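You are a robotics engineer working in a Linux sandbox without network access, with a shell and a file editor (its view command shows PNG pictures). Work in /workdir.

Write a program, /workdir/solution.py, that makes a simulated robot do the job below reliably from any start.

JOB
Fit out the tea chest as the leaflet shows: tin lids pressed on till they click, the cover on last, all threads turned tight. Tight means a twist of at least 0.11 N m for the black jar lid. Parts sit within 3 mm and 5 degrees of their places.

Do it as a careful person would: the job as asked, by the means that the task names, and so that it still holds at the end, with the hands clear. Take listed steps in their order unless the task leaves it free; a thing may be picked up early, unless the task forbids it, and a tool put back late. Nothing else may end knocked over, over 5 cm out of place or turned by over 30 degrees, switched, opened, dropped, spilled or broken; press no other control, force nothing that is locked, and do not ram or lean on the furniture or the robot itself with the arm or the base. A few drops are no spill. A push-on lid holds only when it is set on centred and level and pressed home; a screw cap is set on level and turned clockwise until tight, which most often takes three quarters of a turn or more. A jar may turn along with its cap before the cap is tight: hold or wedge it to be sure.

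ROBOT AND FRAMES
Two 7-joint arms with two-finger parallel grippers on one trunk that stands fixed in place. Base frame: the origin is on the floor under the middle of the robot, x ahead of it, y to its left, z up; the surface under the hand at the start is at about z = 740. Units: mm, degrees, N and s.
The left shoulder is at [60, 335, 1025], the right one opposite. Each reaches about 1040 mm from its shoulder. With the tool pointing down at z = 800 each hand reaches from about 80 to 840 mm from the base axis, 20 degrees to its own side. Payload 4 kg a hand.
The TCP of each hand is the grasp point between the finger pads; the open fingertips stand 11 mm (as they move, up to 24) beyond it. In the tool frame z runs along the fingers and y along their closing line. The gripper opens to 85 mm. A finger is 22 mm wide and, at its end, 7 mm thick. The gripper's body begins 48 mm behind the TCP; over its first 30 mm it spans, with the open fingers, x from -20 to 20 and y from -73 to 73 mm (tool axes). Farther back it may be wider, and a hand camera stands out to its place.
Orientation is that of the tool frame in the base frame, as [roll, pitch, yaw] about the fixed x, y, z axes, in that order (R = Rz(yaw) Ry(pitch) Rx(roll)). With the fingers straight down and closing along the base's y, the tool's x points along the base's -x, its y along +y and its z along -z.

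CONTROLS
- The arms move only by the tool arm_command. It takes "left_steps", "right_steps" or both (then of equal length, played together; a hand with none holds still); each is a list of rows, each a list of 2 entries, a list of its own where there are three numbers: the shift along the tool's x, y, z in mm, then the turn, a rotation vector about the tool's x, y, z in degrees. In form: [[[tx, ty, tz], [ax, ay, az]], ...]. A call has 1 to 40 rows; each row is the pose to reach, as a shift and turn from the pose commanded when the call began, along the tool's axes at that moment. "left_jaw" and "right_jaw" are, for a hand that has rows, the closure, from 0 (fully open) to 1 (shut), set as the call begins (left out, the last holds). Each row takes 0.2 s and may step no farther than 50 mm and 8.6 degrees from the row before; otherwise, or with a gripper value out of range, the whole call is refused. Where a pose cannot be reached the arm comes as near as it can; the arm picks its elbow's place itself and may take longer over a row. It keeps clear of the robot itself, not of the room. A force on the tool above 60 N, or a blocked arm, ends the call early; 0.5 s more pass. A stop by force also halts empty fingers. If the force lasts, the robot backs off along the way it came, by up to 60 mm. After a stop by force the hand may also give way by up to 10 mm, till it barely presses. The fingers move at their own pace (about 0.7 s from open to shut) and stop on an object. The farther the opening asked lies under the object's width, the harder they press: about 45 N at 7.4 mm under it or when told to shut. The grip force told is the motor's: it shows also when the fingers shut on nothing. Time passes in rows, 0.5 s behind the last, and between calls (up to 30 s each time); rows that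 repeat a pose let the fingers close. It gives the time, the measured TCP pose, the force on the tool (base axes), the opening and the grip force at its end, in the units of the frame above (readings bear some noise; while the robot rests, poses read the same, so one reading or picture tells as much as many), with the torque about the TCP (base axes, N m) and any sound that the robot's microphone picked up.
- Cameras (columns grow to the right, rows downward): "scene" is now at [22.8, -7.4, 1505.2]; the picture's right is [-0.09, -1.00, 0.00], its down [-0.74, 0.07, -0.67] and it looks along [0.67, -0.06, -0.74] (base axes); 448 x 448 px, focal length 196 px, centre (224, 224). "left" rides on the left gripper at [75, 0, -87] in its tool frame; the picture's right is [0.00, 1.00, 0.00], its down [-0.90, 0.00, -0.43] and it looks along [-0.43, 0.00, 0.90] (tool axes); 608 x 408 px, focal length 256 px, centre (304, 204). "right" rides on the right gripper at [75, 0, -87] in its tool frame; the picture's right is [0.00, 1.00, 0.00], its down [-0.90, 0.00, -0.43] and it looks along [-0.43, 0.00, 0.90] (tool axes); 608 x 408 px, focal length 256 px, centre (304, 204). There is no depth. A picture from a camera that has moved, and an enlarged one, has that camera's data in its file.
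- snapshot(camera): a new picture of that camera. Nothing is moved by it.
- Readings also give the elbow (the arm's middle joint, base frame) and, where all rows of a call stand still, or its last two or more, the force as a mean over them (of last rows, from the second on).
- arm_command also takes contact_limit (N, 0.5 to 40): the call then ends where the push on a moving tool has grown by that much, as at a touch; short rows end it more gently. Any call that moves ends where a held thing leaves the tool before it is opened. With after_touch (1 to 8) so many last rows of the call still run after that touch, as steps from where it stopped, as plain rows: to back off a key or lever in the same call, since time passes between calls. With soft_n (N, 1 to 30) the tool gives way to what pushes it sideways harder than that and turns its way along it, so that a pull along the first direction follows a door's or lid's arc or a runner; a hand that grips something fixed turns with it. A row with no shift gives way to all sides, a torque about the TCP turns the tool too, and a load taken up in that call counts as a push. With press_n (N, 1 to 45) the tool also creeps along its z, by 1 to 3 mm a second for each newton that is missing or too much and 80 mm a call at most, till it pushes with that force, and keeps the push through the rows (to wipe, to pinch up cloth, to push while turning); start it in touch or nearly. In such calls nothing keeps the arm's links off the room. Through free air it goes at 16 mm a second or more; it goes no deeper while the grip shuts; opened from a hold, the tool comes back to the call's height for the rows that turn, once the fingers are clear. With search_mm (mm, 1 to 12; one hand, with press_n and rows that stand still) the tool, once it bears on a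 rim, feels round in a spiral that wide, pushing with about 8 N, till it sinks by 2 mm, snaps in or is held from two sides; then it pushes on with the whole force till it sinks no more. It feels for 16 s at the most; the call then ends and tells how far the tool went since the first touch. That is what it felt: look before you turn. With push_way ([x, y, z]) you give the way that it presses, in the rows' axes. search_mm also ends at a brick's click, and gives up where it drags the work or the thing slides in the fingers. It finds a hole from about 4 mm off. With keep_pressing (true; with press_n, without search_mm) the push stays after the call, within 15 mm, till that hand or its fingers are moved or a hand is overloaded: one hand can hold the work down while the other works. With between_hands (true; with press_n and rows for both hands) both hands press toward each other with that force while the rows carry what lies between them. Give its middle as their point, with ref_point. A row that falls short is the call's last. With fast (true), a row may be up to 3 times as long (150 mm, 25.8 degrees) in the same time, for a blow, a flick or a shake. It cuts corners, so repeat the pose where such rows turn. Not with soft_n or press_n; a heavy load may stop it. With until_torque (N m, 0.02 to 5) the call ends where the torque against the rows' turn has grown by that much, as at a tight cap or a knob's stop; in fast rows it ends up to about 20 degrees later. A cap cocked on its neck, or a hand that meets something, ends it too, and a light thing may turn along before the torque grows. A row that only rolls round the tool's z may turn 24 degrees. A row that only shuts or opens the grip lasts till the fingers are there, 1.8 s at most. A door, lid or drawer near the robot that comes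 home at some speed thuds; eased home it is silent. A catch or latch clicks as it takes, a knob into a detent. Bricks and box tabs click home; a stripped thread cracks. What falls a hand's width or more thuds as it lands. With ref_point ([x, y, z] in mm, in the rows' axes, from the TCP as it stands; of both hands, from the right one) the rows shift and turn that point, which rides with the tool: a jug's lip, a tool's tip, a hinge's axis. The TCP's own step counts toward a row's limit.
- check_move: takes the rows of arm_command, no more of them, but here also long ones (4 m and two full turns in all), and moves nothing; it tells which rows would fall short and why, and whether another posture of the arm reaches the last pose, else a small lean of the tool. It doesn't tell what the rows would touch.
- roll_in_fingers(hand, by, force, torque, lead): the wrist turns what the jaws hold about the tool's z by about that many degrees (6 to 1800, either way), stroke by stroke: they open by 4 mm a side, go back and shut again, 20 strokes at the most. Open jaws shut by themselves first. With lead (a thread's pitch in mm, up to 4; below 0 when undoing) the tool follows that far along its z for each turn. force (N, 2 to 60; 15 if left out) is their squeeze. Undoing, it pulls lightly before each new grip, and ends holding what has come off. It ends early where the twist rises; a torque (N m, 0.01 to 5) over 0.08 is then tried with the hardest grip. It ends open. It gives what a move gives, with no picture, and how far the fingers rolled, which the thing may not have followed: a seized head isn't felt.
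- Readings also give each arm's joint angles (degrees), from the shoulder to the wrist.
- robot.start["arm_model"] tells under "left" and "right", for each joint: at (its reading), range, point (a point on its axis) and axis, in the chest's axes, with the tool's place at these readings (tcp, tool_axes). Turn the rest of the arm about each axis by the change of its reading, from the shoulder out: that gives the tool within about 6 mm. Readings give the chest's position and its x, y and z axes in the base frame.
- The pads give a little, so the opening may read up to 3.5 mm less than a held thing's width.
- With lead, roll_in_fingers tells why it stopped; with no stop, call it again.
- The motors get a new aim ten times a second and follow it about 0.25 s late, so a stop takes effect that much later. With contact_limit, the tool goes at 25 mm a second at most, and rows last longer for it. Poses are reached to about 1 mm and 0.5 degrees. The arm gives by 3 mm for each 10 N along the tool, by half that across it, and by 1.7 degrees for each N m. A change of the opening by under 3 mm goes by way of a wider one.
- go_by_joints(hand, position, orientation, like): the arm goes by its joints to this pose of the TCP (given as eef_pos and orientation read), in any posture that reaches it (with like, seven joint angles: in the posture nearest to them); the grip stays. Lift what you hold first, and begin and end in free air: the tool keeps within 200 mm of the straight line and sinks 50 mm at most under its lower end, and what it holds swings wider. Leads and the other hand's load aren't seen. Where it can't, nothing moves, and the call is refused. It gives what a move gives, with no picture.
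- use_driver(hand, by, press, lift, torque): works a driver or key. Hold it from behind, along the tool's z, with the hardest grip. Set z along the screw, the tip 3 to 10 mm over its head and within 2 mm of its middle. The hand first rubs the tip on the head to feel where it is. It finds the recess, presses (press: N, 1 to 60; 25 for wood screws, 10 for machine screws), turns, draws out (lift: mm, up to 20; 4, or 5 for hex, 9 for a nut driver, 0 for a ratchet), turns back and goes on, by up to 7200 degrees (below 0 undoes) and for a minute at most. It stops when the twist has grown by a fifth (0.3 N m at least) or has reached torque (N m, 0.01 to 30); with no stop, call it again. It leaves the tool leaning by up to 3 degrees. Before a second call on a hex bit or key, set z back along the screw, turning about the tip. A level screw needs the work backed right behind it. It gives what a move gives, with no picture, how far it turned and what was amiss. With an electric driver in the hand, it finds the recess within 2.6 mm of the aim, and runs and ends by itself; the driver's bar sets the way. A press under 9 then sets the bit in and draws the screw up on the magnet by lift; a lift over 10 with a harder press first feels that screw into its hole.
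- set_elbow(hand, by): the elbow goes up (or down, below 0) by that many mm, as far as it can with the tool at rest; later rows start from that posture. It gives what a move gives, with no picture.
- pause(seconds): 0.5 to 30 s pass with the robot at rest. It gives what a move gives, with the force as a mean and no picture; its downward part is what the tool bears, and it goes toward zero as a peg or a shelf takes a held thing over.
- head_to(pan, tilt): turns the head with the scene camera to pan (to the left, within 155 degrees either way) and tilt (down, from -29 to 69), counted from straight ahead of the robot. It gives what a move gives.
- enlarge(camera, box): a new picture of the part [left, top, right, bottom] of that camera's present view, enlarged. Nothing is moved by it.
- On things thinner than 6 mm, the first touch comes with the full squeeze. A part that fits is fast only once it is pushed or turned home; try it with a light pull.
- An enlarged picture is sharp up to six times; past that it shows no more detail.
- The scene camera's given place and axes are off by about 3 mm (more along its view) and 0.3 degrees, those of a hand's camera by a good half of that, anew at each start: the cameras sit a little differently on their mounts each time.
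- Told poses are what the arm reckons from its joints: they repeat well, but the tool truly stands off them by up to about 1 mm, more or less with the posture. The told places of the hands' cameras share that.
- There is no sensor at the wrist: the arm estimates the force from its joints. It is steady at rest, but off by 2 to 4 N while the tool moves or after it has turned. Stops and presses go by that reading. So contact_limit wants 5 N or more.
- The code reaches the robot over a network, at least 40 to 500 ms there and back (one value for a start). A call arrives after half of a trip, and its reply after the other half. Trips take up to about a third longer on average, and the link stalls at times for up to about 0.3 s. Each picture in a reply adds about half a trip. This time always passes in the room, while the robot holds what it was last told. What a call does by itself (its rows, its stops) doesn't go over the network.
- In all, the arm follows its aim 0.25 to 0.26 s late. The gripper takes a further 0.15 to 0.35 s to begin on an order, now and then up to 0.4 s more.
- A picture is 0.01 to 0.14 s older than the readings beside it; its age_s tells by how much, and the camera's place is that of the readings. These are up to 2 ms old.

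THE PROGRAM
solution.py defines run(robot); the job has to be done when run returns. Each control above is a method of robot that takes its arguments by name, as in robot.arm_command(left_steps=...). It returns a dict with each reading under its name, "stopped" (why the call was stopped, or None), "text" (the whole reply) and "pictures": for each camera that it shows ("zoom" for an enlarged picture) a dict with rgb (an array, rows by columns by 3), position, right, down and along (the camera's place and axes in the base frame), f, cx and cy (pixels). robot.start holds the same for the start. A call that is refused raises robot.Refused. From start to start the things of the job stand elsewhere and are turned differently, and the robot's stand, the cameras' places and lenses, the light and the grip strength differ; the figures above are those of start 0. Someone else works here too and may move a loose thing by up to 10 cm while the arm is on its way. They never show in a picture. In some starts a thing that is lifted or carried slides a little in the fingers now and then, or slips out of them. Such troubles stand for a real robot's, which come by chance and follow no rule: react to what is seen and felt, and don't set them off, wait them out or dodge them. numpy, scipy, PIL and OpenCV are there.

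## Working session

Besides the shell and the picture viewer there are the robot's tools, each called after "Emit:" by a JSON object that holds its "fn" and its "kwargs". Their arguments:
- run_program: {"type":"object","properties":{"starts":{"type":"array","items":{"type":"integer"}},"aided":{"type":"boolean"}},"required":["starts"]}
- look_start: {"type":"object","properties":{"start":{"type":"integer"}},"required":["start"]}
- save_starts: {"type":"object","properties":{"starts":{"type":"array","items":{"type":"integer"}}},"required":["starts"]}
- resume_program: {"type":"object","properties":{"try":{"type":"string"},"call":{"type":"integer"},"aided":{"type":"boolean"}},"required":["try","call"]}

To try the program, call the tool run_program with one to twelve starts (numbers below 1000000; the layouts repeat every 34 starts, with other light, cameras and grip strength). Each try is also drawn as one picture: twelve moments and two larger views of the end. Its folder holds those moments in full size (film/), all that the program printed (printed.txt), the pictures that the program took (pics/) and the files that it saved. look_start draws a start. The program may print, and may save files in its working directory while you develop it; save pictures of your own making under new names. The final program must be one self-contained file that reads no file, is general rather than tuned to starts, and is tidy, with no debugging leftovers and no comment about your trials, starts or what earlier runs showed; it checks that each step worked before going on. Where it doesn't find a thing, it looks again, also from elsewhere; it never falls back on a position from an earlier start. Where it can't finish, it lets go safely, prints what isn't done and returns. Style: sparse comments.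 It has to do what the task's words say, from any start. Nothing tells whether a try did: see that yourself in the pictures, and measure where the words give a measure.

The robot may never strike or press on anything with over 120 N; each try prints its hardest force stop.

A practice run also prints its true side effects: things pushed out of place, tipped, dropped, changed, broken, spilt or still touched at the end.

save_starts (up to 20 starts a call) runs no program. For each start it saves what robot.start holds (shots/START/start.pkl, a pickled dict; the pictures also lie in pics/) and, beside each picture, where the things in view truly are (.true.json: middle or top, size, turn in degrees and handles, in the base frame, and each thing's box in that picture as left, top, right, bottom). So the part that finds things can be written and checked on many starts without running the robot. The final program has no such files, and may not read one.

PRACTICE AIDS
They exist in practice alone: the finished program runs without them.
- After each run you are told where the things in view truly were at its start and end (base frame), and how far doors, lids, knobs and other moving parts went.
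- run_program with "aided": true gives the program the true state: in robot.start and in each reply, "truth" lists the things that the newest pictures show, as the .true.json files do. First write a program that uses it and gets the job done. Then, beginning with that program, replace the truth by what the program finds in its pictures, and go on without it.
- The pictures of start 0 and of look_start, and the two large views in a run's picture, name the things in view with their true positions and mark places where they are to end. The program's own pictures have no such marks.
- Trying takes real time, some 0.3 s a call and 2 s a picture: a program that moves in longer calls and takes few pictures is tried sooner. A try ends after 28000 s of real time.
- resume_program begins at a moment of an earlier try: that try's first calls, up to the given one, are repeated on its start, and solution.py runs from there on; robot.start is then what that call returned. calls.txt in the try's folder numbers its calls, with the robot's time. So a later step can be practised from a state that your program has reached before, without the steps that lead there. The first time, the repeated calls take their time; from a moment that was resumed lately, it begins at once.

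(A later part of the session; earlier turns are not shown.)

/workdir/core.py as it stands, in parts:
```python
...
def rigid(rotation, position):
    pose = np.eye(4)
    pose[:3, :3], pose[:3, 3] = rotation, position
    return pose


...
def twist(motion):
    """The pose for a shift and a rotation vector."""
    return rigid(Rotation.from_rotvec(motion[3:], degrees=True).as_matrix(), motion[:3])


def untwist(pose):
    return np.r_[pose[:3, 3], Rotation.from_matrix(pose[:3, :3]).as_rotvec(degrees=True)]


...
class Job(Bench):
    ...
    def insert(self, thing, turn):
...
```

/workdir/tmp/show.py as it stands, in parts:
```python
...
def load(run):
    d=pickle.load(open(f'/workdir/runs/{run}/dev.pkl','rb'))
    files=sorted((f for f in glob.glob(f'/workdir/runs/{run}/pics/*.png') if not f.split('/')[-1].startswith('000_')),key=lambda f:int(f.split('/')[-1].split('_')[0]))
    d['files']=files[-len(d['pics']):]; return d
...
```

```bash
cd /workdir && cat src/g_bench.py src/h_job.py
```

```text
# ---------------------------------------------------------------- keeping track of the table

class Bench:
    """Knows where the things are, and moves the hands about to see them."""

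    def __init__(self, robot):
        self.robot = robot
        self.arms = [Arm(robot, side) for side in ('left', 'right')]
        self.cameras = {arm: HandCamera(arm) for arm in self.arms}
        self.chest, self.parts = kit()
        self.area = None            # the spots where things can stand
        self.fixtures = []          # the leaflet, and fences that keep the hands off the room
        self.rack = []
        self.head_error = frame()
        self.arm = None             # the arm at work; the other rests
        self.load = None            # the thing in its fingers
        self.held = None            # that thing's pose in the tool frame

    def bodies(self, *left_out):
        things = [t for t in (self.chest, *self.parts) if t.pose is not None and t not in (self.load, *left_out)]
        return [t.body for t in things] + self.fixtures

    def travel(self, arm, goal, opening=None):
        if self.arm not in (None, arm):
            self.park()
        self.arm = arm
        start, skin = over(arm.aim), hand_skin(FULL_OPENING)
        if self.load:
            start, skin = arm.aim, np.r_[skin, apply(self.held, self.load.shape.skin)]
        turn, routes = arm.turn_to(goal), []
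        for out, back in ((0, 0), (100, 0), (0, 100), (100, 100), (200, 0), (0, 200), (200, 200)):
            legs = [(start, 0), (frame(-out) @ start, 0), (frame(-back) @ goal, turn), (goal, 0)]
            poses = sweep(legs[1][0], *legs[2], np.linspace(0, 1, 25)[1:-1])
            gap = distance(self.fixtures, np.array([apply(pose, skin) for pose in poses])).min()
            stretch, bend, roll = np.array([arm.posture(pose) for pose in poses]).T
            awkward = max(0, 280 - stretch.min(), 10 - bend.min(), bend.max() - 114, abs(roll).max() - 178)
            routes.append((max(0, 20 - gap) * 3 + awkward + (out + back) / 100, legs))
        if not arm.glide(min(routes, key=lambda route: route[0])[1], opening=opening, dwell=1):
            raise Trouble(f'the {arm.side} arm did not get through')

    def park(self):
        if self.arm:
            self.travel(self.arm, self.arm.rest, FULL_OPENING)
        self.arm = None

    def close_views(self):
        for arm, (x, y) in product(self.arms, ((690, 380), (630, 90))):
            self.travel(arm, frame(x, y * arm.sign, 1000) @ tool_pose(180), FULL_OPENING)
            yield self.look()

    def survey(self, closely=False):
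        """Find all loose things anew, with the head and, if asked, with the hands as well."""
        self.park()
        view = panorama(self.robot)
        view.eye += self.head_error[:3, 3]
        surveys = [Survey(view)]
        if self.area is None:
            self.map_table(surveys[0])
        if closely:
            surveys += [Survey(close) for close in self.close_views()]
        sought = sorted((t for t in self.parts if not t.placed), key=lambda t: t.shape in (CAP, STRAINER))
        if self.chest.pose is None:
            sought.insert(0, self.chest)
        else:
            for survey in surveys:
                survey.explain(np.concatenate([apply(t.pose, t.shape.skin)
                                               for t in (self.chest, *self.parts) if t not in sought]))
        for thing in sought:
            thing.pose = None
        for least, thing in product((0.7, 0.36), sought):
            if thing.pose is None:
                pose, rating = max((s.find(thing.shape, self.area) for s in surveys), key=lambda found: found[1])
                if rating > least:
                    note('FOUND', thing.name, pose[:2, 3].round(), round(heading(pose)), round(rating, 2))
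                    thing.pose = pose
                    for survey in surveys:
                        survey.explain(apply(pose, thing.shape.skin))
        for thing in sought:
            if thing.shape.label and thing.pose is not None:
                thing.reading = LabelReading(thing.shape.label)
                thing.reading.add(view, thing.pose, self.bodies(thing), 0.25)

    def map_table(self, survey):
        area = survey.table_top()
        foot, rating = survey.find(LEAFLET, area)
        if rating < 0.4:
            raise Trouble('the table with the leaflet is not in sight')
        self.area = area & (distance([(foot, [Block(300, 210, 0, 9, x=300)])], SPOTS) > 18)
        low, high = SPOTS[area].min(0) - 110, SPOTS[area].max(0) + 110
        self.fixtures = [(foot @ twist([0, 0, 0, 0, 30, 0]), [Block(30, 216, 0, 305, x=22)]),
                         (frame(), [Block(2000, 500, 0, 2000, y=y) for y in (low[1] - 500, high[1] + 500)])]

    def look(self, shape=None, pose=None, margin=10):
        if shape is None:
            return self.cameras[self.arm].look()
        return self.cameras[self.arm].look((apply(pose, shape.skin)[:, None] + circle(margin, 0, 4)).reshape(-1, 3))

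    def shift(self, thing, pose):
        """Take a new pose for a thing; what is fitted to it goes along."""
        change = pose @ inv(thing.pose)
        for other in [thing] + [t for t in self.parts if t.placed and thing in (self.chest, t.base)]:
            other.pose = change @ other.pose

    def match(self, thing, reach, turn, view=None, rise=0.0):
        view = view or self.look(thing.shape, thing.pose, reach + 3)
        load = [(view.tool @ self.held, self.load.shape.blocks)] if self.load else []
        shape = JAR_MOUTH if thing.shape is JAR and thing.placed else thing.shape
        return match_standing(view, shape, thing.pose, reach, turn, self.bodies(thing) + load, rise)

    def sight(self, thing, reach, turn, view=None, rise=0.0):
        found = self.match(thing, reach, turn, view, rise)
        if not found:
            raise Lost(thing)
        self.shift(thing, found.pose)

    def viewpoint(self, thing):
        """The arm and the pose for a telling look at a thing's label."""
        skin, bodies = hand_skin(FULL_OPENING), self.bodies()
        place = frame(*thing.pose[:2, 3], CRUISE + thing.shape.radius / 3)
        worths = {yaw: thing.reading.worth(tool_pose(yaw - heading(thing.pose))[:3, 0]) for yaw in range(0, 360, 15)}
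        options = []
        for arm, yaw, size, sign in product(self.arms, worths, LEANS, (1, -1)):
            pose = aside(place @ tool_pose(yaw, sign * size), 35 + thing.shape.radius / 2)
            cost = arm.strain(pose) + size / 2 + abs(arm.turn_to(pose)) / 60 + min(4, apart(arm.aim, place) / 100)
            options.append((cost - 40 * worths[yaw] / (max(worths.values()) + 1e-6), arm, pose))
        for cost, arm, pose in sorted(options, key=lambda option: option[0]):
            if cost < math.inf and distance(bodies, apply(pose, skin)).min() > 15:
                return arm, pose
        raise Trouble(f'the {thing.name} is out of reach')

    def read_label(self, thing):
        """Look round a thing till its label is found, and turn its frame to agree."""
        for reach in (26, 8, 8):
            self.travel(*self.viewpoint(thing), FULL_OPENING)
            view = self.look(thing.shape, thing.pose, reach + 3)
            self.sight(thing, reach, min(20, 25 * reach / thing.shape.radius), view)
            thing.reading.add(view, thing.pose, self.bodies(thing))
            note('LABEL', thing.name, round(wrap(heading(thing.pose) + thing.reading.way)), thing.reading.likely.sum())
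            if thing.reading.sure:
                break
        thing.pose, thing.reading = thing.pose @ frame(yaw=thing.reading.way), None

    def free_spot(self, thing):
        """A pose on the bare table that both hands reach with ease."""
        spots = SPOTS[ndimage.binary_erosion(self.area, iterations=int(thing.shape.radius / 6) + 1)][::5]
        room = distance(self.bodies(thing) + self.rack, spots + [0, 0, 5]) - thing.shape.radius
        cost = norm(spots[:, :2] - [500, thing.pose[1, 3].clip(-120, 120)], axis=1) + 20 * (65 - room).clip(0)
        return frame(*spots[cost.argmin()])


# ---------------------------------------------------------------- the job

ATTEMPTS = 7


def note(*words):
    pass


class Job(Bench):
    def find_chest(self):
        """Fix the chest with a hand camera, and put the head's error right for the other things."""
        rough = self.chest.pose
        self.read_label(self.chest)
        self.head_error = frame(*(self.chest.pose - rough)[:2, 3])
        for thing in self.parts:
            if thing.pose is not None:
                thing.pose = self.head_error @ thing.pose

    def neighbours(self, thing):
        beside = [t for t in self.parts if t.placed and t not in (thing, thing.base) and not t.shape.foot]
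        return [t.body for t in beside] + self.fixtures

    def bring(self, thing):
        """Take a thing to its place, by way of a nearer spot where no one grasp serves."""
        shape, planner = thing.shape, Planner(self.arms, thing.shape)
        turns = [0] if shape.label else range(0, 360, shape.period or 15)
        if thing.reading:
            self.read_label(thing)
        plan = planner.best(thing.pose, self.bodies(thing), thing.home, self.neighbours(thing), turns)
        if plan.cost > 45 and not shape.foot:
            spot = self.free_spot(thing)
            detour = planner.best(thing.pose, self.bodies(thing), spot, self.bodies(thing), range(0, 360, 30))
            if detour.cost + 25 < plan.cost:
                note('DETOUR', thing.name, round(plan.cost, 1), round(detour.cost, 1), spot[:2, 3])
                self.pick(thing, detour)
                self.set_down(spot @ frame(yaw=detour.turn))
                plan = planner.best(thing.pose, self.bodies(thing), thing.home, self.neighbours(thing), turns)
        if not plan.arm:
            raise Trouble(f'no grasp serves for the {thing.name}')
        self.pick(thing, plan)
        self.insert(thing, frame(yaw=plan.turn))

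    def pick(self, thing, plan):
        arm, shape = plan.arm, thing.shape
        note('PLAN', thing.name, round(plan.cost, 1), arm.side, round(slant(plan.grasp)))
        self.travel(arm, over(thing.pose @ plan.grasp), shape.width + ROOM)
        self.sight(thing, 16, 12 if shape is COVER else 5)
        self.grip(thing, plan.grasp)
        view = self.look(shape, thing.pose)
        self.sight(thing, 3, 2, view, 0.5)
        self.load, self.held = thing, inv(view.tool) @ thing.pose
        if shape.foot:
            self.rack.append((thing.pose, [Block(60, 25, -shape.foot, 8)]))
        arm.move(raised(arm.aim, CARRY - thing.pose[2, 3]), step=15)
        self.check_load()

    def grip(self, thing, grasp):
        arm, tool = self.arm, thing.pose @ grasp
        drop = max(25, TABLE + 95 - tool[2, 3])
        arm.move(raised(tool, drop))
        if arm.lower(drop, 8, 5):
            raise Trouble(f'the fingers met something over the {thing.name}')
        self.sight(thing, 5, 3, rise=0.5)
        if norm((thing.pose @ grasp - arm.pose)[:3, 3]) > 1.2:
            arm.move(thing.pose @ grasp)
        arm.jaws(thing.shape.width - 10)
        self.check_grip(thing)

    def grips(self, thing):
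        return -5 < self.arm.opening - thing.shape.width < 3 and self.arm.read('finger_force') > 8

    def check_grip(self, thing):
        if not self.grips(thing):
            raise Trouble(f'the {thing.name} is not in the fingers')

    def check_load(self):
        """See that the thing is still held, and whether it has slid in the fingers."""
        thing = self.load
        self.check_grip(thing)
        view = self.look(thing.shape, self.arm.pose @ self.held)
        pose = view.tool @ self.held
        pivot = frame(*apply(view.tool, [0, 0, 16]), heading(view.tool @ DOWN))
        found = align(view, lambda eye: edge_model(thing.shape, eye), pose, pivot,
                      np.array([6, 0, 6, 0, 6, 0]), np.array([3, .3, 2, .2, 2, 1 if thing.shape.period else 0]))
        slide = untwist(inv(pivot) @ found.pose @ inv(pose) @ pivot)
        if found and (abs(slide) > [1, 1, 1.5, 2, 2, 2]).any():
            note('SLID', slide.round(1))
            self.held = inv(view.tool) @ found.pose

    def carry(self, pose, way=0):
        self.travel(self.arm, aside(raised(pose, CARRY - pose[2, 3]) @ inv(self.held), way))
        self.check_load()

    def let_go(self):
        arm, thing = self.arm, self.load
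        self.load = None
        pose = arm.pose @ self.held
        thing.pose = frame(*pose[:3, 3], heading(pose))
        arm.jaws(thing.shape.width + RELEASE)
        arm.move(raised(arm.aim, 30), step=12)

    def set_down(self, pose):
        arm, thing = self.arm, self.load
        self.carry(pose)
        arm.move(raised(pose, 65) @ inv(self.held))
        arm.lower(72, 7)
        if (arm.pose @ self.held)[2, 3] > pose[2, 3] + 4:
            raise Trouble(f'the {thing.name} met something over the table')
        self.let_go()
        thing.pose[2, 3] = pose[2, 3]

    def sight_seat(self, thing):
        if thing.shape is COVER:
            return self.sight_through_cover()
        self.sight(self.chest, 8, 3, self.look(), 0.7)
        if thing.base is not self.chest:
            self.sight(thing.base, 4, 4)

    def sight_through_cover(self):
        """The cover hides the chest's walls, but the lids show through its glass."""
        view = self.look()
        pairs = [(lid.pose, found.pose) for lid in self.parts if lid.fixing == 'press'
                 and (found := self.match(lid, 6, 0, view))]
        if len(pairs) < 2:
            raise Lost(self.chest)
        shift = np.median([(now - before)[:2, 3] for before, now in pairs], 0)
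        note('THROUGH', [(now - before)[:2, 3].round(1).tolist() for before, now in pairs])
        self.shift(self.chest, frame(*shift) @ self.chest.pose)

    def insert(self, thing, turn):
        arm = self.arm
        self.carry(thing.home @ turn, 0 if thing.base is self.chest else -38)
        self.sight_seat(thing)
        for nudge in ((0, 0), (0, 0), (1, 1), (-1, -1), (1, -1), (-1, 1)):
            start = raised(thing.home @ frame(*nudge) @ turn, thing.entry + 4)
            arm.glide([(raised(start, up) @ inv(self.held), 0) for up in (6, 0)], step=15, dwell=1)
            arm.lower(thing.entry + 10, 8, 3)
            self.check_grip(thing)
            left = (arm.pose @ self.held - thing.home)[2, 3] - thing.play
            note('LOWERED', round(left, 1), np.round(untwist(inv(thing.home @ turn) @ arm.pose @ self.held), 1))
            if left < 2.5:
                break
            arm.move(raised(arm.aim, thing.entry + 8 - left - thing.play), step=10)
            self.check_load()
            if thing.base is self.chest:
                self.sight_seat(thing)
        else:
            raise Trouble(f'the {thing.name} does not go in')
        if thing.fixing == 'press':
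            self.press(thing)
        self.let_go()
        thing.pose[2, 3], thing.placed = thing.home[2, 3] + (thing.play if thing.fixing == 'screw' else 0), True
        arm.move(raised(arm.aim, 35), opening=FULL_OPENING, dwell=2)
        self.confirm(thing)

    def press(self, lid):
        arm = self.arm
        for force in (10, 20, 30, 40):
            arm.play([arm.aim] * 8, press_n=force, push_way=(-arm.aim[2, :3]).tolist())
            note('PRESSED', np.round(untwist(inv(lid.home) @ arm.pose @ self.held), 1))
            if 'click' in arm.reply['text']:
                break

    def screw(self, cap):
        around = self.neighbours(cap)
        plan = Planner(self.arms, CAP).best(cap.pose, around, cap.pose, around, [-90], 8)
        arm = plan.arm
        self.travel(arm, over(cap.pose @ plan.grasp), CAP.width + 8)
        self.sight(cap, 5, 0)
        self.grip(cap, plan.grasp)
        checkpoint(self, 'screw')
        arm.reply = self.robot.roll_in_fingers(hand=arm.side, by=900, torque=0.16, lead=3)
        arm.aim = arm.pose
        arm.move(raised(arm.aim, 30), step=12)
        arm.move(raised(arm.aim, 35), opening=FULL_OPENING, dwell=2)
        self.confirm(cap)

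    def confirm(self, thing):
        if thing.shape is not COVER:
            self.sight(self.chest, 8, 3, rise=0.7)
        self.sight(thing, 4, 3)
        note('RESULT', thing.name, np.round(untwist(inv(thing.home) @ thing.pose), 1))

    def recover(self):
        """Put back what is in the fingers and get the hand clear."""
        arm, thing = self.arm, self.load
        if thing and self.grips(thing):
            arm.move(raised(arm.aim, CARRY - (arm.pose @ self.held)[2, 3]), step=15)
            self.set_down(thing.pose)
        elif arm:
            self.load = None
            arm.jaws(min(FULL_OPENING, arm.opening + 12))
            arm.reach_for(over(arm.aim), step=15)

    def fit(self, thing):
        for attempt in range(ATTEMPTS):
            try:
                if attempt or thing.pose is None or self.chest.pose is None:
                    self.survey(closely=attempt > 1)
                for needed in (self.chest, thing):
                    if needed.pose is None:
                        raise Lost(needed)
                if self.chest.reading:
                    self.find_chest()
                if not thing.placed:
                    self.bring(thing)
                if thing.fixing == 'screw':
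                    self.screw(thing)
                return
            except Trouble:
                self.recover()
                if attempt == ATTEMPTS - 1:
                    raise

    def run(self):
        for self.arm in self.arms:
            self.park()
        self.steps()

    def steps(self):
        for thing in self.parts:
            if not thing.placed:
                checkpoint(self, thing.name)
                self.fit(thing)
        self.park()


def run(robot):
    Job(robot).run()
```

```bash
cd /workdir && cat dev.py tmp/lim.py tmp/lg.sh tmp/show.py; ls runs tmp
```

```text
# ================= development wrapper (not part of the final program)
import pickle as _pk, time as _time, traceback as _tb
np.set_printoptions(suppress=True)
_LOG = open('log.txt', 'w'); _FITS = []; _PICS = []; _CALLS = []; _ST = dict(n=0, truth={}, pic=-1, job=None)
def note(*w): print(*w, file=_LOG, flush=True)
def _r(v, n=1): return np.round(np.array(v, float), n).tolist()
class _Robot:
    def __init__(s, r): s.r = r; s.start = r.start; s.Refused = r.Refused; s.tr(r.start)
    def tr(s, rep):
        for t in rep.get('truth') or []:
            n = t['name']
            if n == 'short divider':
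                old = [k for k in _ST['truth'] if k.startswith(n)]
                d = {k: norm(np.subtract(_ST['truth'][k]['centre'], t['centre'])) for k in old}
                n = min(d, key=d.get) if d and (len(d) == 2 or min(d.values()) < 10) else n + str(len(old))
            _ST['truth'][n] = t
    def __getattr__(s, name):
        def call(**kw):
            _ST['n'] += 1
            try: rep = getattr(s.r, name)(**kw)
            except s.r.Refused as e:
                note('REFUSED', name, str(e)[:200]); _CALLS.append((name, kw, str(e))); raise
            s.tr(rep)
            pics = {}
            for k, p in rep.get('pictures', {}).items():
                _ST['pic'] += 1; p['idx'] = _ST['pic']; pics[k] = {a: b for a, b in p.items() if a != 'rgb'}
                _PICS.append(dict(pics[k], cam=kw.get('camera'), call=_ST['n'], truth=rep.get('truth')))
            _CALLS.append((name, kw, dict(rep, pictures=pics)))
            h = kw.get('hand') or ('left' if 'left_steps' in kw else 'right' if 'right_steps' in kw else None)
            if h and 'clock' in rep:
                extra = [l[:230] for l in rep['text'].split('\n') if not l.startswith(('clock', 'left_', 'right_', 'chest ', 'head pan')) and 'joints allow' not in l]
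                extra = ['TOUCH' if 'changed by as much' in l else l for l in extra]
                o = {k.replace(h + '_', ''): (round(v, 2) if isinstance(v, float) else v) for k, v in kw.items() if 'steps' not in k and k != 'hand'}
                note(f"  #{_ST['n']} t{rep['clock']} {h[0]}", '' if name == 'arm_command' else name, len(kw.get(h + '_steps', [])), o or '', rep[h + '_eef_pos'], 'F', rep[h + '_force'], 'w', rep[h + '_width'], rep[h + '_finger_force'], 'q', [int(a) for a in rep[h + '_joint angles']][2:], *extra)
            return rep
        return call
_vi = View.__init__
def _view_init(self, picture, *a, **k):
    _vi(self, picture, *a, **k); self.idx = picture.get('idx', -1)
View.__init__ = _view_init
_em = edge_model
def edge_model(shape, eye):
    _ST['shape'] = shape; return _em(shape, eye)
_al = align
def align(view, model, pose, pivot, search, doubt, bodies=(), **k):
    _ST['shape'] = None; t = _time.process_time()
    m = _al(view, model, pose, pivot, search, doubt, bodies, **k)
    j = _ST['job']; name = 'fingers'
    if _ST['shape'] is not None: name = next((t.name for t in (j.chest, *j.parts) if t.shape is _ST['shape']), 'mouth')
    d = untwist(inv(pivot) @ m.pose @ inv(pose) @ pivot)
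    note(f'    fit{len(_FITS)} p{view.idx} {name}{" HELD" if doubt[4] else ""} d', _r(d, 2), 'at', _r(m.pose[:3, 3]), round(heading(m.pose), 1), f'share {m.share:.2f} n {m.count}', '' if m else 'BAD', f'{_time.process_time()-t:.1f}s')
    bl = lambda B: [(p, [vars(b) for b in bs]) for p, bs in B]
    _FITS.append(dict(idx=view.idx, name=name, cam=view.pose, tool=view.tool, hand=bl(view.hand), pose=pose, pivot=pivot, search=search, doubt=doubt, bodies=bl(bodies), out=m.pose, share=m.share, count=m.count))
    return m
_ji = Job.__init__
def _job_init(self, robot):
    _ST['job'] = self; _ji(self, robot)
Job.__init__ = _job_init
_ti = Trouble.__init__
def _tr_init(self, *a):
    note('TROUBLE', *a); _ti(self, *a); _ST['troubles'] = _ST.get('troubles', 0) + 1
    if _ST['troubles'] > _ST.get('limit', 99): raise RuntimeError('too many troubles')
Trouble.__init__ = _tr_init
_CP = {}
def checkpoint(job, tag):
    import copy
    note('CHECKPOINT', tag, 'call', _ST['n'])
    bl = lambda B: [(p, [vars(b) for b in bs]) for p, bs in B]
    _CP[tag] = copy.deepcopy(dict(n=_ST['n'], things=[(t.pose, t.placed, t.reading and t.reading.votes) for t in (job.chest, *job.parts)], area=job.area, fixtures=bl(job.fixtures), rack=bl(job.rack), head_error=job.head_error,
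        arm=job.arm and job.arm.side, load=job.load and job.load.name, held=job.held, aims=[a.aim for a in job.arms], cams=[(c.offset, c.mount, c.trust) for c in job.cameras.values()], replies=[{k: v for k, v in a.reply.items() if k != 'pictures'} for a in job.arms]))
def _restore(robot, folder, tag):
    d = _pk.load(open(f'/workdir/runs/{folder}/dev.pkl', 'rb')); c = d['cp'][tag]
    robot.start = _ST['start'] = d['start']; job = Job(robot); _ST['n'] = c['n']
    for t, (t.pose, t.placed, v) in ((t, x) for t, x in zip((job.chest, *job.parts), c['things'])):
        if v is not None: t.reading = LabelReading(t.shape.label); t.reading.votes = v
    lb = lambda B: [(p, [Block(**b) for b in bs]) for p, bs in B]
    job.area, job.fixtures, job.rack, job.head_error, job.held = c['area'], lb(c['fixtures']), lb(c['rack']), c['head_error'], c['held']
    job.arm = next((a for a in job.arms if a.side == c['arm']), None); job.load = next((t for t in job.parts if t.name == c['load']), None)
    for a, aim, rep, cam in zip(job.arms, c['aims'], c['replies'], c['cams']):
        a.aim, a.reply = aim, rep; k = job.cameras[a]; k.offset, k.mount, k.trust = cam
    job.by = {t.name: t for t in job.parts}
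    return job
_run = run
def run(robot):
    try: _run(_Robot(robot))
    except Exception: note(_tb.format_exc()); print(_tb.format_exc()[-200:])
    finally: _pk.dump(dict(fits=_FITS, pics=_PICS, calls=_CALLS, start=_ST.get('start', robot.start), cp=_CP), open('dev.pkl', 'wb'))
_ST['limit']=3
#!/bin/sh
# lg.sh run from-regex to-regex
sed -n "/$2/,/$3/p" runs/$1/log.txt | sed 's/, /,/g; s/-0\.0\([],]\)/0\1/g; s/\b0\.0\([],]\)/0\1/g; s/ 0\.[0-9]s$//; s/^ *//; s/contact_limit/cl/' | cut -c1-${4:-400}
"""show.py run fitno... : draws the fits (start red, result green)"""
import sys,pickle,glob,json; sys.path.insert(0,'/workdir')
from core import *
def load(run):
    d=pickle.load(open(f'/workdir/runs/{run}/dev.pkl','rb'))
    files=sorted((f for f in glob.glob(f'/workdir/runs/{run}/pics/*.png') if not f.split('/')[-1].startswith('000_')),key=lambda f:int(f.split('/')[-1].split('_')[0]))
    d['files']=files[-len(d['pics']):]; return d
lb=lambda B:[(p,[Block(**b) for b in bs]) for p,bs in B]
def picture(d,i): return dict(d['pics'][i],rgb=cv2.imread(d['files'][i])[...,::-1])
def view(d,f):
    v=View(picture(d,f['idx']),f['cam']); v.tool=f['tool']; v.hand=lb(f['hand']); return v
_c,_p=kit(); SH={t.name:t.shape for t in (_c,*_p)}; SH['mouth']=JAR_MOUTH
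def draw(v,shape,poses,bodies,text=''):
    im=np.ascontiguousarray((255*(v.rgb/max(120,np.percentile(v.rgb,99.5))).clip(0,1)**.75).astype(np.uint8))
    for pose,col in poses:
        P=apply(pose,edge_model(shape,apply(inv(pose),v.eye))[0])
        for p in v.project(P[v.sees(P,bodies)]): cv2.circle(im,tuple(int(x) for x in np.rint(p*8)),8,col,-1,cv2.LINE_AA,3)
    cv2.putText(im,text,(4,16),0,.55,(255,255,0),1); return im
def sheet(ims,cols=3,scale=1):
    ims=[cv2.resize(i,(608,408)) for i in ims]; cols=min(cols,len(ims))
    while len(ims)%cols: ims.append(ims[0]*0)
    im=np.vstack([np.hstack(ims[i:i+cols]) for i in range(0,len(ims),cols)])
    cv2.imwrite('/workdir/tmp/m.png',cv2.resize(im,None,fx=scale,fy=scale,interpolation=cv2.INTER_AREA)[...,::-1])
if __name__=='__main__':
    ims=[]
    for a in sys.argv[1:]:
        if 'start' in a: d=load(a); continue
        f=d['fits'][int(a)]; ims.append(draw(view(d,f),SH[f['name']],[(f['pose'],(255,0,0)),(f['out'],(0,255,0))],lb(f['bodies']),f"{a} {f['name']} {f['share']:.2f}"))
    sheet(ims,3,1 if len(ims)<3 else .8)
runs:
002_start0
003_start1
003_start11
003_start13
003_start16
003_start19
003_start2
003_start3
003_start4
003_start5
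003_start6
003_start7
003_start8
004_start4
005_start4
006_start4
007_start4
009_start11
009_start14
009_start19
009_start2
009_start3
009_start6
009_start7
009_start9
010_start4
011_start4

tmp:
all.png
col.pkl
col.py
col2.py
err.py
far.py
hull.py
lg.sh
lim.py
m.png
m2.png
maps.py
meas.py
meas2.py
mont.py
probe.py
s.py
show.py
tab.py
truth.py
tsurvey.py
u.py
wall.py
```

```bash
cd /workdir && tmp/lg.sh 011_start4 'CHECKPOINT strainer' 'CHECKPOINT blue' 260
```

```text
CHECKPOINT strainer call 159
PLAN strainer 6.6 left 0
#160 t347.5 r  22 {'jaw': 0.0} [331.5,-480.6,1089.9] F [0.3,1.2,-0.8] w 84.8 0.0 q [39,99,0,81,-67]
#161 t352.2 l  17 {'jaw': 0.26} [698.7,328.9,866.0] F [-0.2,-1.5,-2.6] w 63.2 0.1 q [40,55,-33,77,-117]
fit59 p71 strainer d [-0.17,-3.25,0,0,0,0] at [700.3,329.2,740.0] -0.0 share 0.98 n 144 
#163 t354.7 l  4  [698.7,326.2,836.4] F [0,-1.2,-1.9] w 63.2 0.1 q [41,57,-36,74,-116]
#164 t357.6 l  10 {'cl': 8} [698.7,326.4,797.3] F [-0.4,-0.5,0.8] w 63.2 0.0 q [39,59,-37,69,-115]
fit60 p72 strainer d [0.1,0.17,0.31,0,0,0] at [700.4,329.3,740.3] -0.0 share 0.99 n 144 
#166 t359.5 l  1  [698.7,326.4,797.5] F [0.3,-0.9,-0.1] w 63.2 0.0 q [39,59,-37,69,-115]
#167 t361.1 l  1 {'jaw': 0.54} [698.8,326.5,797.7] F [0.4,-0.1,-0.1] w 48.8 36.1 q [39,59,-37,69,-115]
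fit61 p73 strainer d [-1.74,-2.11,-0.17,0,0,0] at [698.7,327.2,740.1] -0.0 share 1.00 n 144 
#169 t364.4 l  8  [699.1,326.3,886.0] F [0.7,0.5,-1.0] w 48.8 35.7 q [41,53,-34,79,-117]
fit62 p74 strainer HELD d [-0.1,0,0.19,-0.01,0.42,0] at [698.5,327.5,828.1] 0.0 share 0.96 n 144 
#171 t369.2 l  16  [540.5,-21.3,887.5] F [-0.5,-0.5,-1.1] w 48.8 35.8 q [33,67,-26,70,-110]
fit63 p75 strainer HELD d [-0.41,-0.01,0.31,0.01,-0.27,0] at [540.8,-20.5,829.9] -43.3 share 0.98 n 144 
fit64 p76 tea chest d [0.29,0.38,-0.03,0,0,-0.15] at [572.5,83.1,739.6] -88.5 share 1.00 n 122 
fit65 p77 drip cup d [0.01,0.17,0,0,0,0] at [543.2,19.9,749.6] 1.6 share 0.99 n 144 
#175 t374.3 l  10  [540.1,16.5,862.7] F [1.0,-0.3,0.5] w 48.8 36.2 q [33,74,-26,65,-106]
#176 t379.0 l  17 {'cl': 8} [540.2,17.1,825.9] F [0.1,0,0.7] w 48.8 36.4 q [31,76,-27,60,-105] TOUCH
LOWERED 0.3 [-0.8 -3.2  0.3  0.3 -0.  -0. ]
#177 t380.5 l  1 {'jaw': 0.35} [540.2,17.1,825.8] F [0.1,-0.5,-0.4] w 54.8 0.0 q [31,76,-27,60,-105]
#178 t382.4 l  5  [540.2,17.5,855.9] F [-1.0,-0.6,-2.5] w 54.8 0.1 q [32,75,-26,64,-106]
#179 t384.5 l  6 {'jaw': 0.0} [539.8,17.2,890.6] F [-0.5,-0.2,-0.8] w 85.2 0.1 q [33,72,-24,68,-106]
fit66 p78 tea chest d [-0.09,0.06,0.33,0,0,-0.01] at [572.6,83.2,739.9] -88.5 share 1.00 n 136 
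fit67 p79 strainer d [-0.06,-0.02,0,0,0,0] at [540.4,18.2,767.9] -43.4 share 0.97 n 144 
RESULT strainer [ -2.9  -1.7   0.    0.   -0.  -45. ]
CHECKPOINT yellow tin call 181
#182 t391.2 l  20 {'jaw': 0.0} [331.9,481.6,1089.0] F [-1.3,-0.5,-1.5] w 85.2 0.0 q [60,99,1,81,-106]
#183 t395.6 r  17 {'jaw': 0.0} [600.2,-191.5,873.5] F [0.4,0.4,-1.6] w 84.8 0.1 q [20,77,-16,62,-77]
fit68 p80 yellow tin d [-0.12,-2.59,0,0,0,0] at [587.7,-149.3,740.0] 0.0 share 1.00 n 72 
LABEL yellow tin 115 6
PLAN yellow tin 7.7 right 0
#185 t399.5 r  8 {'jaw': 0.25} [587.6,-148.2,865.7] F [0.5,-0.6,-1.2] w 64.0 0.0 q [18,77,-14,61,-73]
fit69 p81 yellow tin d [0.1,0.19,0,0,0,0] at [587.4,-149.3,740.0] 114.5 share 1.00 n 72 
#187 t402.0 r  4  [587.5,-148.7,834.6] F [0.8,0.6,-0.8] w 64.0 0.1 q [17,79,-15,57,-73]
#188 t404.7 r  9 {'cl': 8} [586.8,-148.1,800.7] F [-0.3,-0.3,-0.1] w 64.0 0.0 q [16,81,-16,53,-72]
fit70 p82 yellow tin d [0.38,-0.07,-0.65,0,0,0] at [587.3,-148.9,739.3] 114.5 share 1.00 n 72 
#190 t407.0 r  1 {'jaw': 0.53} [587.1,-148.1,801.6] F [-0.8,0,0.3] w 50.0 36.1 q [16,81,-15,53,-72]
fit71 p83 yellow tin d [0.02,-0.11,-0.16,0,0,0] at [587.4,-148.8,739.2] 114.5 share 1.00 n 72 
#192 t410.2 r  8  [587.5,-148.4,890.1] F [-0.8,0.5,-1.8] w 50.0 35.9 q [18,75,-13,64,-73]
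fit72 p84 yellow tin HELD d [-0.02,0,0.03,0,0.09,0] at [588.0,-148.8,827.7] 114.5 share 1.00 n 72 
#194 t417.0 r  26  [539.0,144.4,891.5] F [-1.0,0,0] w 50.0 36.2 q [-16,37,14,83,41]
fit73 p85 yellow tin HELD d [-0.02,0.02,0.05,0,-0.05,0] at [539.1,145.6,829.8] -88.7 share 1.00 n 72 
fit74 p86 tea chest d [0.26,-0.59,-1.15,0,0,0.44] at [572.0,82.9,738.7] -88.1 share 0.86 n 199 
#197 t421.5 r  10  [538.0,144.2,854.5] F [-1.1,0.4,1.1] w 50.0 36.1 q [-16,41,14,78,41]
#198 t426.6 r  19 {'cl': 8} [538.0,144.5,811.6] F [-0.8,-0.2,0.3] w 50.0 35.6 q [-15,44,14,72,41] TOUCH
LOWERED 0.4 [-1.5 -0.9  0.4  0.   0.1 -0.2]
#199 t428.5 r  1 {'jaw': 0.34} [538.0,144.5,811.6] F [-1.0,-0.3,-1.8] w 56.8 0.0 q [-15,44,15,72,41]
#200 t430.4 r  5  [537.8,144.2,841.5] F [1.1,1.1,-1.5] w 56.8 0.0 q [-15,42,14,76,41]
#201 t432.5 r  6 {'jaw': 0.0} [538.2,144.1,876.7] F [-0.7,0.3,-1.1] w 85.2 0.0 q [-16,39,14,81,42]
fit75 p87 tea chest d [-0.18,-0.33,0.43,0,0,-0.24] at [571.6,83.1,739.2] -88.3 share 0.95 n 214 
fit76 p88 yellow tin d [0.02,0.15,0,0,0,0] at [538.0,145.6,749.2] -88.5 share 1.00 n 72 
RESULT yellow tin [-1.5 -0.8 -0.   0.  -0.  -0.2]
CHECKPOINT blue tin call 203
```

```bash
cd /workdir && ls runs/011_start4 runs/011_start4/film | head -50; grep -n "CHECKPOINT" runs/011_start4/log.txt; cat tmp/hull.py | head -60
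```

```text
runs/011_start4:
calls.txt
dev.pkl
film
film.png
log.txt
pics
printed.txt
solution.py

runs/011_start4/film:
00_0s.png
01_34s.png
02_58s.png
03_75s.png
04_102s.png
05_133s.png
06_172s.png
07_215s.png
08_274s.png
09_355s.png
10_442s.png
11_527s.png
5:CHECKPOINT long divider call 2
48:CHECKPOINT left short divider call 30
72:CHECKPOINT right short divider call 50
95:CHECKPOINT honey jar call 69
121:CHECKPOINT drip cup call 90
167:CHECKPOINT black jar lid call 125
200:CHECKPOINT screw call 154
207:CHECKPOINT strainer call 159
233:CHECKPOINT yellow tin call 181
260:CHECKPOINT blue tin call 203
import sys; sys.path.insert(0,'/workdir/tmp')
from show import *
from scipy.optimize import minimize
from dataclasses import replace
def tune(runs,name,make,x0,contrast,table_only=True):
    data=[]
    for run in runs:
        d=load(run)
        for f in d['fits']:
            if name in f['name'] and f['share']>.55 and (abs(f['out'][2,3]-740)<2.5 or not table_only):
                v=view(d,f); sh=SH[f['name']]
                pose=match_standing(v,replace(sh,hull=()),f['out'],2,0,lb(f['bodies']),0.3).pose if sh.loops else f['out']
                data.append((v,pose,lb(f['bodies']),contrast or HUES[f['name'].split()[0]]))
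    def score(x):
        t=[]
        for v,pose,B,c in data:
            P=edge_model(Shape((),(),hull=(make(*x),c)),apply(inv(pose),v.eye))
            e=Edges(v,apply(pose,P[0]),P[1]@pose[:3,:3].T,P[2],.3); s=e.strength[:,e.count]; t.append((s/(s+.2)).mean())
        return -np.mean(t)
    r=minimize(score,x0,method='Nelder-Mead',options=dict(initial_simplex=np.r_[[x0],x0+.8*np.eye(len(x0))],maxfev=150,xatol=.05,fatol=1e-3))
    print(name,len(data),round(score(x0),3),'->',r.x.round(2),round(r.fun,3))
def jar(a,h,r):
    return np.concatenate([oblong(a-r+r*math.cos(t),a-r+r*math.cos(t),z,r*math.cos(t)+.01) for t in np.radians([0,25,50,75]) for z in (r-r*math.sin(t),h-r+r*math.sin(t))])
if __name__=='__main__':
    R=['007_start4']
    tune(R,'honey jar',jar,np.array([25,49,4.5]),(.7,0,-.7))
    tune(R,'drip cup',lambda a,z,b:np.r_[circle(a,z),circle(b,49.5)],np.array([22,1,24.8]),ANY)
    tune(R,'strainer',lambda a,z:np.r_[circle(a,z),circle(20,33)],np.array([17,1]),ANY)
```

```bash
cd /workdir && cat > tmp/aim.py <<'EOF'
import sys,pickle; sys.path.insert(0,'/workdir')
from core import *
np.set_printoptions(suppress=True,linewidth=200)
d=pickle.load(open(f'runs/{sys.argv[1]}/dev.pkl','rb'))
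def pose(r,h): return rigid(Rotation.from_euler('xyz',r[h+'_orientation'],degrees=True).as_matrix(),r[h+'_eef_pos'])
h=sys.argv[2]
aim=pose(d['start'],h)
for i,(n,kw,r) in enumerate(d['calls']):
    if h+'_steps' in kw:
        st=np.ravel(kw[h+'_steps'][-1]); aim=aim@twist(st); p=pose(r,h)
        e=np.r_[(p-aim)[:3,3],untwist(p@inv(aim))[3:]]
        print(i+1,len(kw[h+'_steps']),round(norm(st[:3])),round(norm(st[3:])),'cl' if 'contact_limit' in kw else '',e.round(2),'STOP' if r['stopped'] else '')
        if r['stopped']: aim=p
    elif kw.get('hand')==h: aim=pose(r,h); print(n)
EOF
python3 tmp/aim.py 011_start4 left | head -70; python3 - <<'EOF'
import pickle
d=pickle.load(open('/workdir/runs/011_start4/dev.pkl','rb'))
r=d['calls'][175][2]; print(r['text']); print(r.keys())
EOF
```

```text
1 16 315 78  [-0.4  -0.3  -0.1  -0.12 -0.08 -0.2 ] 
10 20 568 3  [-0.37 -0.37 -1.06  0.12  0.07 -0.1 ] 
12 14 311 6  [-0.43  0.35 -0.4  -0.06  0.13 -0.03] 
14 4 30 0  [-1.1  -0.22 -0.4  -0.02  0.22  0.27] 
15 11 43 0 cl [-0.7  -0.42 -0.42 -0.02  0.22  0.27] 
17 1 0 0  [-0.5  -0.52 -0.02 -0.06  0.13 -0.03] 
19 8 80 0  [ 0.    0.48 -0.47 -0.06  0.13 -0.03] 
21 11 207 23  [-0.74 -0.27 -0.49  0.21  0.08  0.  ] 
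24 10 36 0  [-0.15 -0.09 -0.41  0.21  0.08 -0.01] 
25 19 48 0 cl [ 0.05 -0.29  6.39  0.11  0.07 -0.01] STOP
26 1 0 0  [ 0.  -0.1  0.  -0.   0.  -0. ] 
27 5 30 0  [-0.1  0.1  0.5  0.  -0.1 -0. ] 
28 6 35 0  [-0.2  0.3 -0.1  0.  -0.1 -0.1] 
31 12 245 23  [-0.6   0.49  0.    0.19 -0.07 -0.05] 
33 4 30 0  [-0.95  0.17 -0.7   0.19 -0.07 -0.14] 
34 11 43 0 cl [-0.45  0.57 -0.62  0.19 -0.07 -0.14] 
36 1 1 0  [-0.32  0.96 -0.83  0.19 -0.07 -0.1 ] 
37 1 0 0  [-0.32 -0.34  0.27  0.19 -0.07 -0.1 ] 
39 8 79 0  [-1.02  0.06 -0.06  0.19 -0.07 -0.1 ] 
41 20 212 113  [-0.27 -0.36  0.39 -0.1   0.04 -0.12] 
44 6 36 0  [-0.55  0.45  0.24 -0.1   0.04 -0.09] 
45 19 48 0 cl [-0.25  0.15  6.14 -0.09 -0.06 -0.09] STOP
46 1 0 0  [ 0.1 -0.1  0.  -0.  -0.  -0. ] 
47 5 30 0  [ 0.3  0.   0.  -0.  -0.   0. ] 
48 6 35 0  [-0.2  0.   0.  -0.   0.1  0. ] 
51 15 232 67  [-0.66  0.12  0.2  -0.28  0.11  0.16] 
53 4 30 0  [-0.29  0.27 -0.2  -0.24  0.2   0.29] 
54 11 43 0 cl [-0.59 -0.53  0.08 -0.28  0.11  0.29] 
56 1 0 0  [-0.59 -0.53  0.28  0.26  0.11  0.19] 
58 8 80 0  [-0.59 -0.23 -0.    0.26  0.11  0.19] 
60 15 301 66  [-0.19 -0.15 -0.16 -0.    0.03  0.26] 
63 9 36 0  [-0.38  0.14  0.06  0.1   0.04  0.26] 
64 19 48 0 cl [-0.38 -0.06  5.96 -0.    0.03  0.26] STOP
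65 1 0 0  [-0.  -0.1 -0.   0.1  0.   0. ] 
66 5 30 0  [ 0.1  0.2  0.   0.  -0.  -0. ] 
67 6 35 0  [-0.1  0.1  0.   0.  -0.1 -0. ] 
70 14 213 58  [-0.05 -0.2  -0.32 -0.14 -0.04 -0.1 ] 
72 18 54 97  [-0.66  0.27 -0.4   0.   -0.   -0.19] 
74 4 30 0  [-0.61  0.58 -0.3   0.08 -0.06 -0.34] 
75 9 34 0 cl [-0.51  0.28 -0.3   0.14  0.02 -0.34] 
77 1 0 0  [-0.41  0.28  0.2  -0.   -0.   -0.34] 
79 8 88 0  [-0.81 -0.02 -0.43 -0.   -0.   -0.34] 
81 22 272 128  [ 0.45 -0.48 -0.24  0.32  0.18 -0.21] 
84 10 36 0  [ 0.42  0.12 -0.33  0.32  0.18 -0.29] 
85 19 48 0 cl [ 0.32  0.72  5.77  0.12  0.08 -0.29] STOP
86 1 0 0  [ 0.1 -0.5 -0.1  0.   0.   0. ] 
87 5 30 0  [-0.2 -1.1  0.8  0.  -0.1 -0. ] 
88 6 35 0  [ 0.1  0.  -0.1  0.  -0.1 -0. ] 
91 16 393 1  [-1.06 -0.17 -1.2  -0.2  -0.1   0.1 ] 
93 4 30 0  [-1.56 -0.69 -0.7  -0.2  -0.1   0.1 ] 
94 9 34 0 cl [-1.26 -0.19 -0.8  -0.2  -0.1   0.1 ] 
96 1 0 0  [-1.06 -0.19 -0.4  -0.2  -0.1   0.1 ] 
97 7 64 0  [-1.06 -0.09 -0.4  -0.2  -0.2   0.1 ] 
98 15 360 0  [-1.6 -0.8 -1.  -0.1 -0.1  0.1] 
106 16 402 0  [-1.67 -0.58 -1.3  -0.2  -0.1   0.1 ] 
108 4 30 0  [-1.59 -0.12 -0.7  -0.2  -0.1   0.1 ] 
109 9 34 0 cl [-0.99 -0.42 -0.8  -0.2  -0.1   0.1 ] 
111 1 0 0  [-1.08 -0.6  -0.99 -0.2  -0.1   0.1 ] 
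112 1 0 0  [-0.98 -0.6  -0.79 -0.2  -0.2   0.1 ] 
114 8 88 0  [-1.38  0.2   0.29 -0.1  -0.2   0.1 ] 
116 19 546 2  [-0.17 -0.38 -0.1  -0.25  0.03  0.09] 
119 7 36 0  [-0.09 -0.04 -0.27 -0.25  0.03  0.13] 
120 19 48 0 cl [ 0.21 -0.24  6.33 -0.25  0.03  0.13] STOP
121 1 0 0  [ 0.  -0.   0.   0.1  0.  -0. ] 
122 5 30 0  [-0.3 -0.4  0.2  0.  -0.1  0. ] 
123 6 35 0  [-0.7  0.2 -0.6  0.1 -0.1  0. ] 
126 20 551 45  [-1.4  -1.    1.1   0.   -0.14 -0.3 ] 
161 17 458 2  [-1.77 -3.52  1.   -0.07 -0.07 -0.1 ] 
163 4 30 0  [-1.6  -2.96  1.4  -0.07 -0.07 -0.1 ] 
164 10 39 0 cl [-1.6  -2.76  1.24 -0.07 -0.07 -0.1 ] 
clock: 379.0
left_eef_pos: [540.2, 17.1, 825.9]
left_orientation: [179.8, -0.1, 91.5]
left_force: [0.1, 0.0, 0.7]
left_torque: [0.03, 0.0, 0.08]
left_width: 48.8
left_finger_force: 36.4
left_joint angles: [49.6, 50.2, 31.8, 76.8, -27.5, 60.5, -105.1]
left_elbow: [276.0, 85.9, 1292.1]
right_eef_pos: [331.5, -480.5, 1089.9]
right_orientation: [179.8, 0.2, -96.2]
right_force: [0.5, 1.0, 0.5]
right_torque: [-0.06, -0.04, -0.09]
right_width: 84.8
right_finger_force: 0.1
right_joint angles: [10.6, -1.2, 39.6, 99.4, 0.7, 81.7, -67.4]
right_elbow: [57.0, -338.0, 1446.2]
left joints allow a turn about the tool's z of: [330.0, -90.0]
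chest position: [-0.1, -0.0, 1024.8]
chest axes: [[1.0, 0.0, 0.0], [0.0, 1.0, 0.0], [0.0, 0.0, 1.0]]
head pan, tilt: [-1.0, 54.4]
stopped in row 17 (left hand): the force on the tool changed by as much as was asked; the commanded pose now lies on the row's line, as far along as the tool got
dict_keys(['stopped', 'text', 'clock', 'left_eef_pos', 'left_orientation', 'left_force', 'left_torque', 'left_width', 'left_finger_force', 'left_joint angles', 'left_elbow', 'right_eef_pos', 'right_orientation', 'right_force', 'right_torque', 'right_width', 'right_finger_force', 'right_joint angles', 'right_elbow', "left joints allow a turn about the tool's z of", 'chest position', 'chest axes', 'head pan, tilt', 'stopped in row 17 (left hand)', 'truth', 'pictures'])
```

```bash
cd /workdir && tmp/lg.sh 011_start4 'CHECKPOINT blue' 'zzz' 170 | sed -n '17,90p' | sed 's/q \[[-0-9,]*\]//'
```

```text
fit82 p94 blue tin HELD d [0.65,0.02,-0.67,-0.01,-1.03,0] at [603.5,21.6,826.6] -88.1 share 0.97 n 72 
fit83 p95 tea chest d [-0.68,-3.06,0.12,0,0,-0.24] at [568.6,83.7,739.3] -88.6 share 0.78 n 147 
#219 t469.9 r  10  [600.9,22.4,851.5] F [0.7,-0.5,-1.3] w 50.0 34.5 
#220 t472.2 r  18 {'cl': 8} [601.3,22.2,847.3] F [-0.3,1.5,-0.5] w 50.0 34.6  TOUCH
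LOWERED 37.6 [-0.7  1.4 37.6 -0.1  0.5  0.5]
#221 t473.9 r  4  [600.2,21.8,855.1] F [-0.5,-0.2,-1.8] w 50.0 35.1 
fit84 p96 blue tin HELD d [-0.11,-0.01,-0.27,0,-3.01,0] at [599.3,21.7,794.7] -88.1 share 0.88 n 72 
SLID [-0.1 -0.  -0.3  0.  -3.   0. ]
fit85 p97 tea chest d [-0.02,0.25,0.06,0,0,0.12] at [568.8,83.7,739.4] -88.5 share 0.82 n 141 
#224 t477.5 r  6  [598.4,21.4,851.3] F [0,-0.2,-0.6] w 50.0 34.9 
#225 t479.8 r  19 {'cl': 8} [598.8,21.8,847.3] F [0.5,-0.7,0.7] w 50.0 35.2  TOUCH
LOWERED 37.4 [ 0.7 -0.4 37.4 -0.  -0.7 -0.1]
#226 t481.5 r  4  [598.3,21.4,855.9] F [-0.6,-0.2,-1.6] w 50.0 34.5 
fit86 p98 blue tin HELD d [-0.06,0.01,-0.16,0,-3.0,0] at [598.2,21.1,795.7] -88.5 share 0.97 n 72 
SLID [-0.1  0.  -0.2  0.  -3.  -0. ]
fit87 p99 tea chest d [-0.08,1.32,0.18,0,0,0.01] at [570.1,83.8,739.5] -88.4 share 0.87 n 141 
#229 t485.0 r  6  [600.0,20.8,851.3] F [-1.6,0.3,-0.6] w 50.0 34.6 
#230 t487.6 r  19 {'cl': 8} [602.6,21.5,845.0] F [1.3,-0.7,0.8] w 50.0 34.5  TOUCH
LOWERED 35.0 [-0.4  3.3 35.   0.3  0.6 -0.1]
#231 t489.3 r  4  [602.6,21.4,856.7] F [1.6,-0.5,-1.2] w 50.0 34.7 
fit88 p100 blue tin HELD d [-2.07,0.14,1.56,-0.01,-1.71,0] at [606.6,23.2,798.0] -88.5 share 0.78 n 72 
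SLID [-2.1  0.1  1.6 -0.  -1.7 -0. ]
fit89 p101 tea chest d [0.2,0.76,0.05,0,0,0.2] at [570.9,83.6,739.6] -88.3 share 0.89 n 139 
#234 t492.9 r  6  [597.1,22.4,850.3] F [1.9,-0.4,0.9] w 50.0 34.1 
#235 t495.3 r  19 {'cl': 8} [598.3,22.3,844.8] F [-0.5,0.8,-0.7] w 50.0 34.7  TOUCH
LOWERED 36.5 [-1.4 -0.1 36.5 -0.1  0.1  0.2]
#236 t497.0 r  4  [596.7,22.4,854.0] F [-0.1,0.1,-1.5] w 50.0 34.1 
fit90 p102 blue tin HELD d [-1.56,0.1,0.33,-0.01,-1.09,0] at [603.0,24.3,795.7] -88.0 share 0.69 n 72 
SLID [-1.6  0.1  0.3 -0.  -1.1 -0. ]
fit91 p103 tea chest d [-0.09,1.02,-0.23,0,0,-0.22] at [571.9,83.7,739.4] -88.5 share 0.99 n 117 
#239 t500.5 r  6  [595.3,19.6,849.2] F [-0.5,-0.4,-1.0] w 50.0 34.5 
#240 t502.7 r  19 {'cl': 8} [596.2,19.7,845.0] F [0.4,0.6,0.4] w 50.0 34.7  TOUCH
LOWERED 37.4 [ 0.7 -0.7 37.4  0.4  0.2 -0.2]
#241 t504.4 r  4  [594.5,19.1,853.1] F [0,0.2,-1.5] w 50.0 34.4 
fit92 p104 blue tin HELD d [-0.27,0.05,-0.07,0,-0.85,0] at [602.0,21.4,795.3] -88.5 share 0.76 n 72 
fit93 p105 tea chest d [-0.08,-0.13,0.13,0,0,0.13] at [571.8,83.8,739.5] -88.3 share 0.97 n 115 
#244 t507.8 r  6  [597.5,21.6,852.3] F [0.7,1.3,2.3] w 50.0 34.0 
#245 t510.1 r  19 {'cl': 8} [598.3,21.9,843.8] F [2.6,0.1,-0.5] w 50.0 34.1  TOUCH
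LOWERED 36.0 [-0.8  1.  36.  -0.  -0.3 -0.3]
#246 t511.8 r  4  [596.5,21.4,854.2] F [1.4,-0.1,-2.3] w 50.0 34.1 
fit94 p106 blue tin HELD d [-0.95,0.02,-0.62,0,-0.94,0] at [603.9,23.5,795.5] -88.6 share 0.79 n 72 
fit95 p107 tea chest d [-0.07,0.1,-0.02,0,0,0.01] at [571.9,83.9,739.5] -88.3 share 0.95 n 116 
TROUBLE the blue tin does not go in
#249 t515.2 r  5  [596.7,21.6,886.8] F [0.9,-0.5,-2.3] w 50.0 34.8 
#250 t519.0 r  14  [778.2,-247.4,886.9] F [0,0.4,-2.3] w 50.0 34.5 
fit96 p108 blue tin HELD d [-0.95,0.03,-0.68,0,-0.94,0] at [785.8,-248.1,827.9] -110.0 share 0.81 n 72 
#252 t521.4 r  4  [778.3,-247.3,863.4] F [0.9,-1.3,0.1] w 50.0 34.4 
#253 t526.3 r  21 {'cl': 7} [778.5,-247.3,805.1] F [-0.6,0.6,-1.1] w 50.0 34.4  TOUCH
TROUBLE the blue tin met something over the table
Traceback (most recent call last):
File "solution.py",line 1304,in fit
self.bring(thing)
~~~~~~~~~~^^^^^^^
File "solution.py",line 1139,in bring
self.insert(thing,frame(yaw=plan.turn))
~~~~~~~~~~~^^^^^^^^^^^^^^^^^^^^^^^^^^^^^
File "solution.py",line 1246,in insert
raise Trouble(f'the {thing.name} does not go in')
<run_path>.Trouble: the blue tin does not go in

During handling of the above exception,another exception occurred:

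Traceback (most recent call last):
File "solution.py",line 1414,in run
try: _run(_Robot(robot))
~~~~^^^^^^^^^^^^^^^
File "solution.py",line 1327,in run
Job(robot).run()
~~~~~~~~~~~~~~^^
File "solution.py",line 1316,in run
self.steps()
~~~~~~~~~~^^
File "solution.py",line 1322,in steps
self.fit(thing)
```

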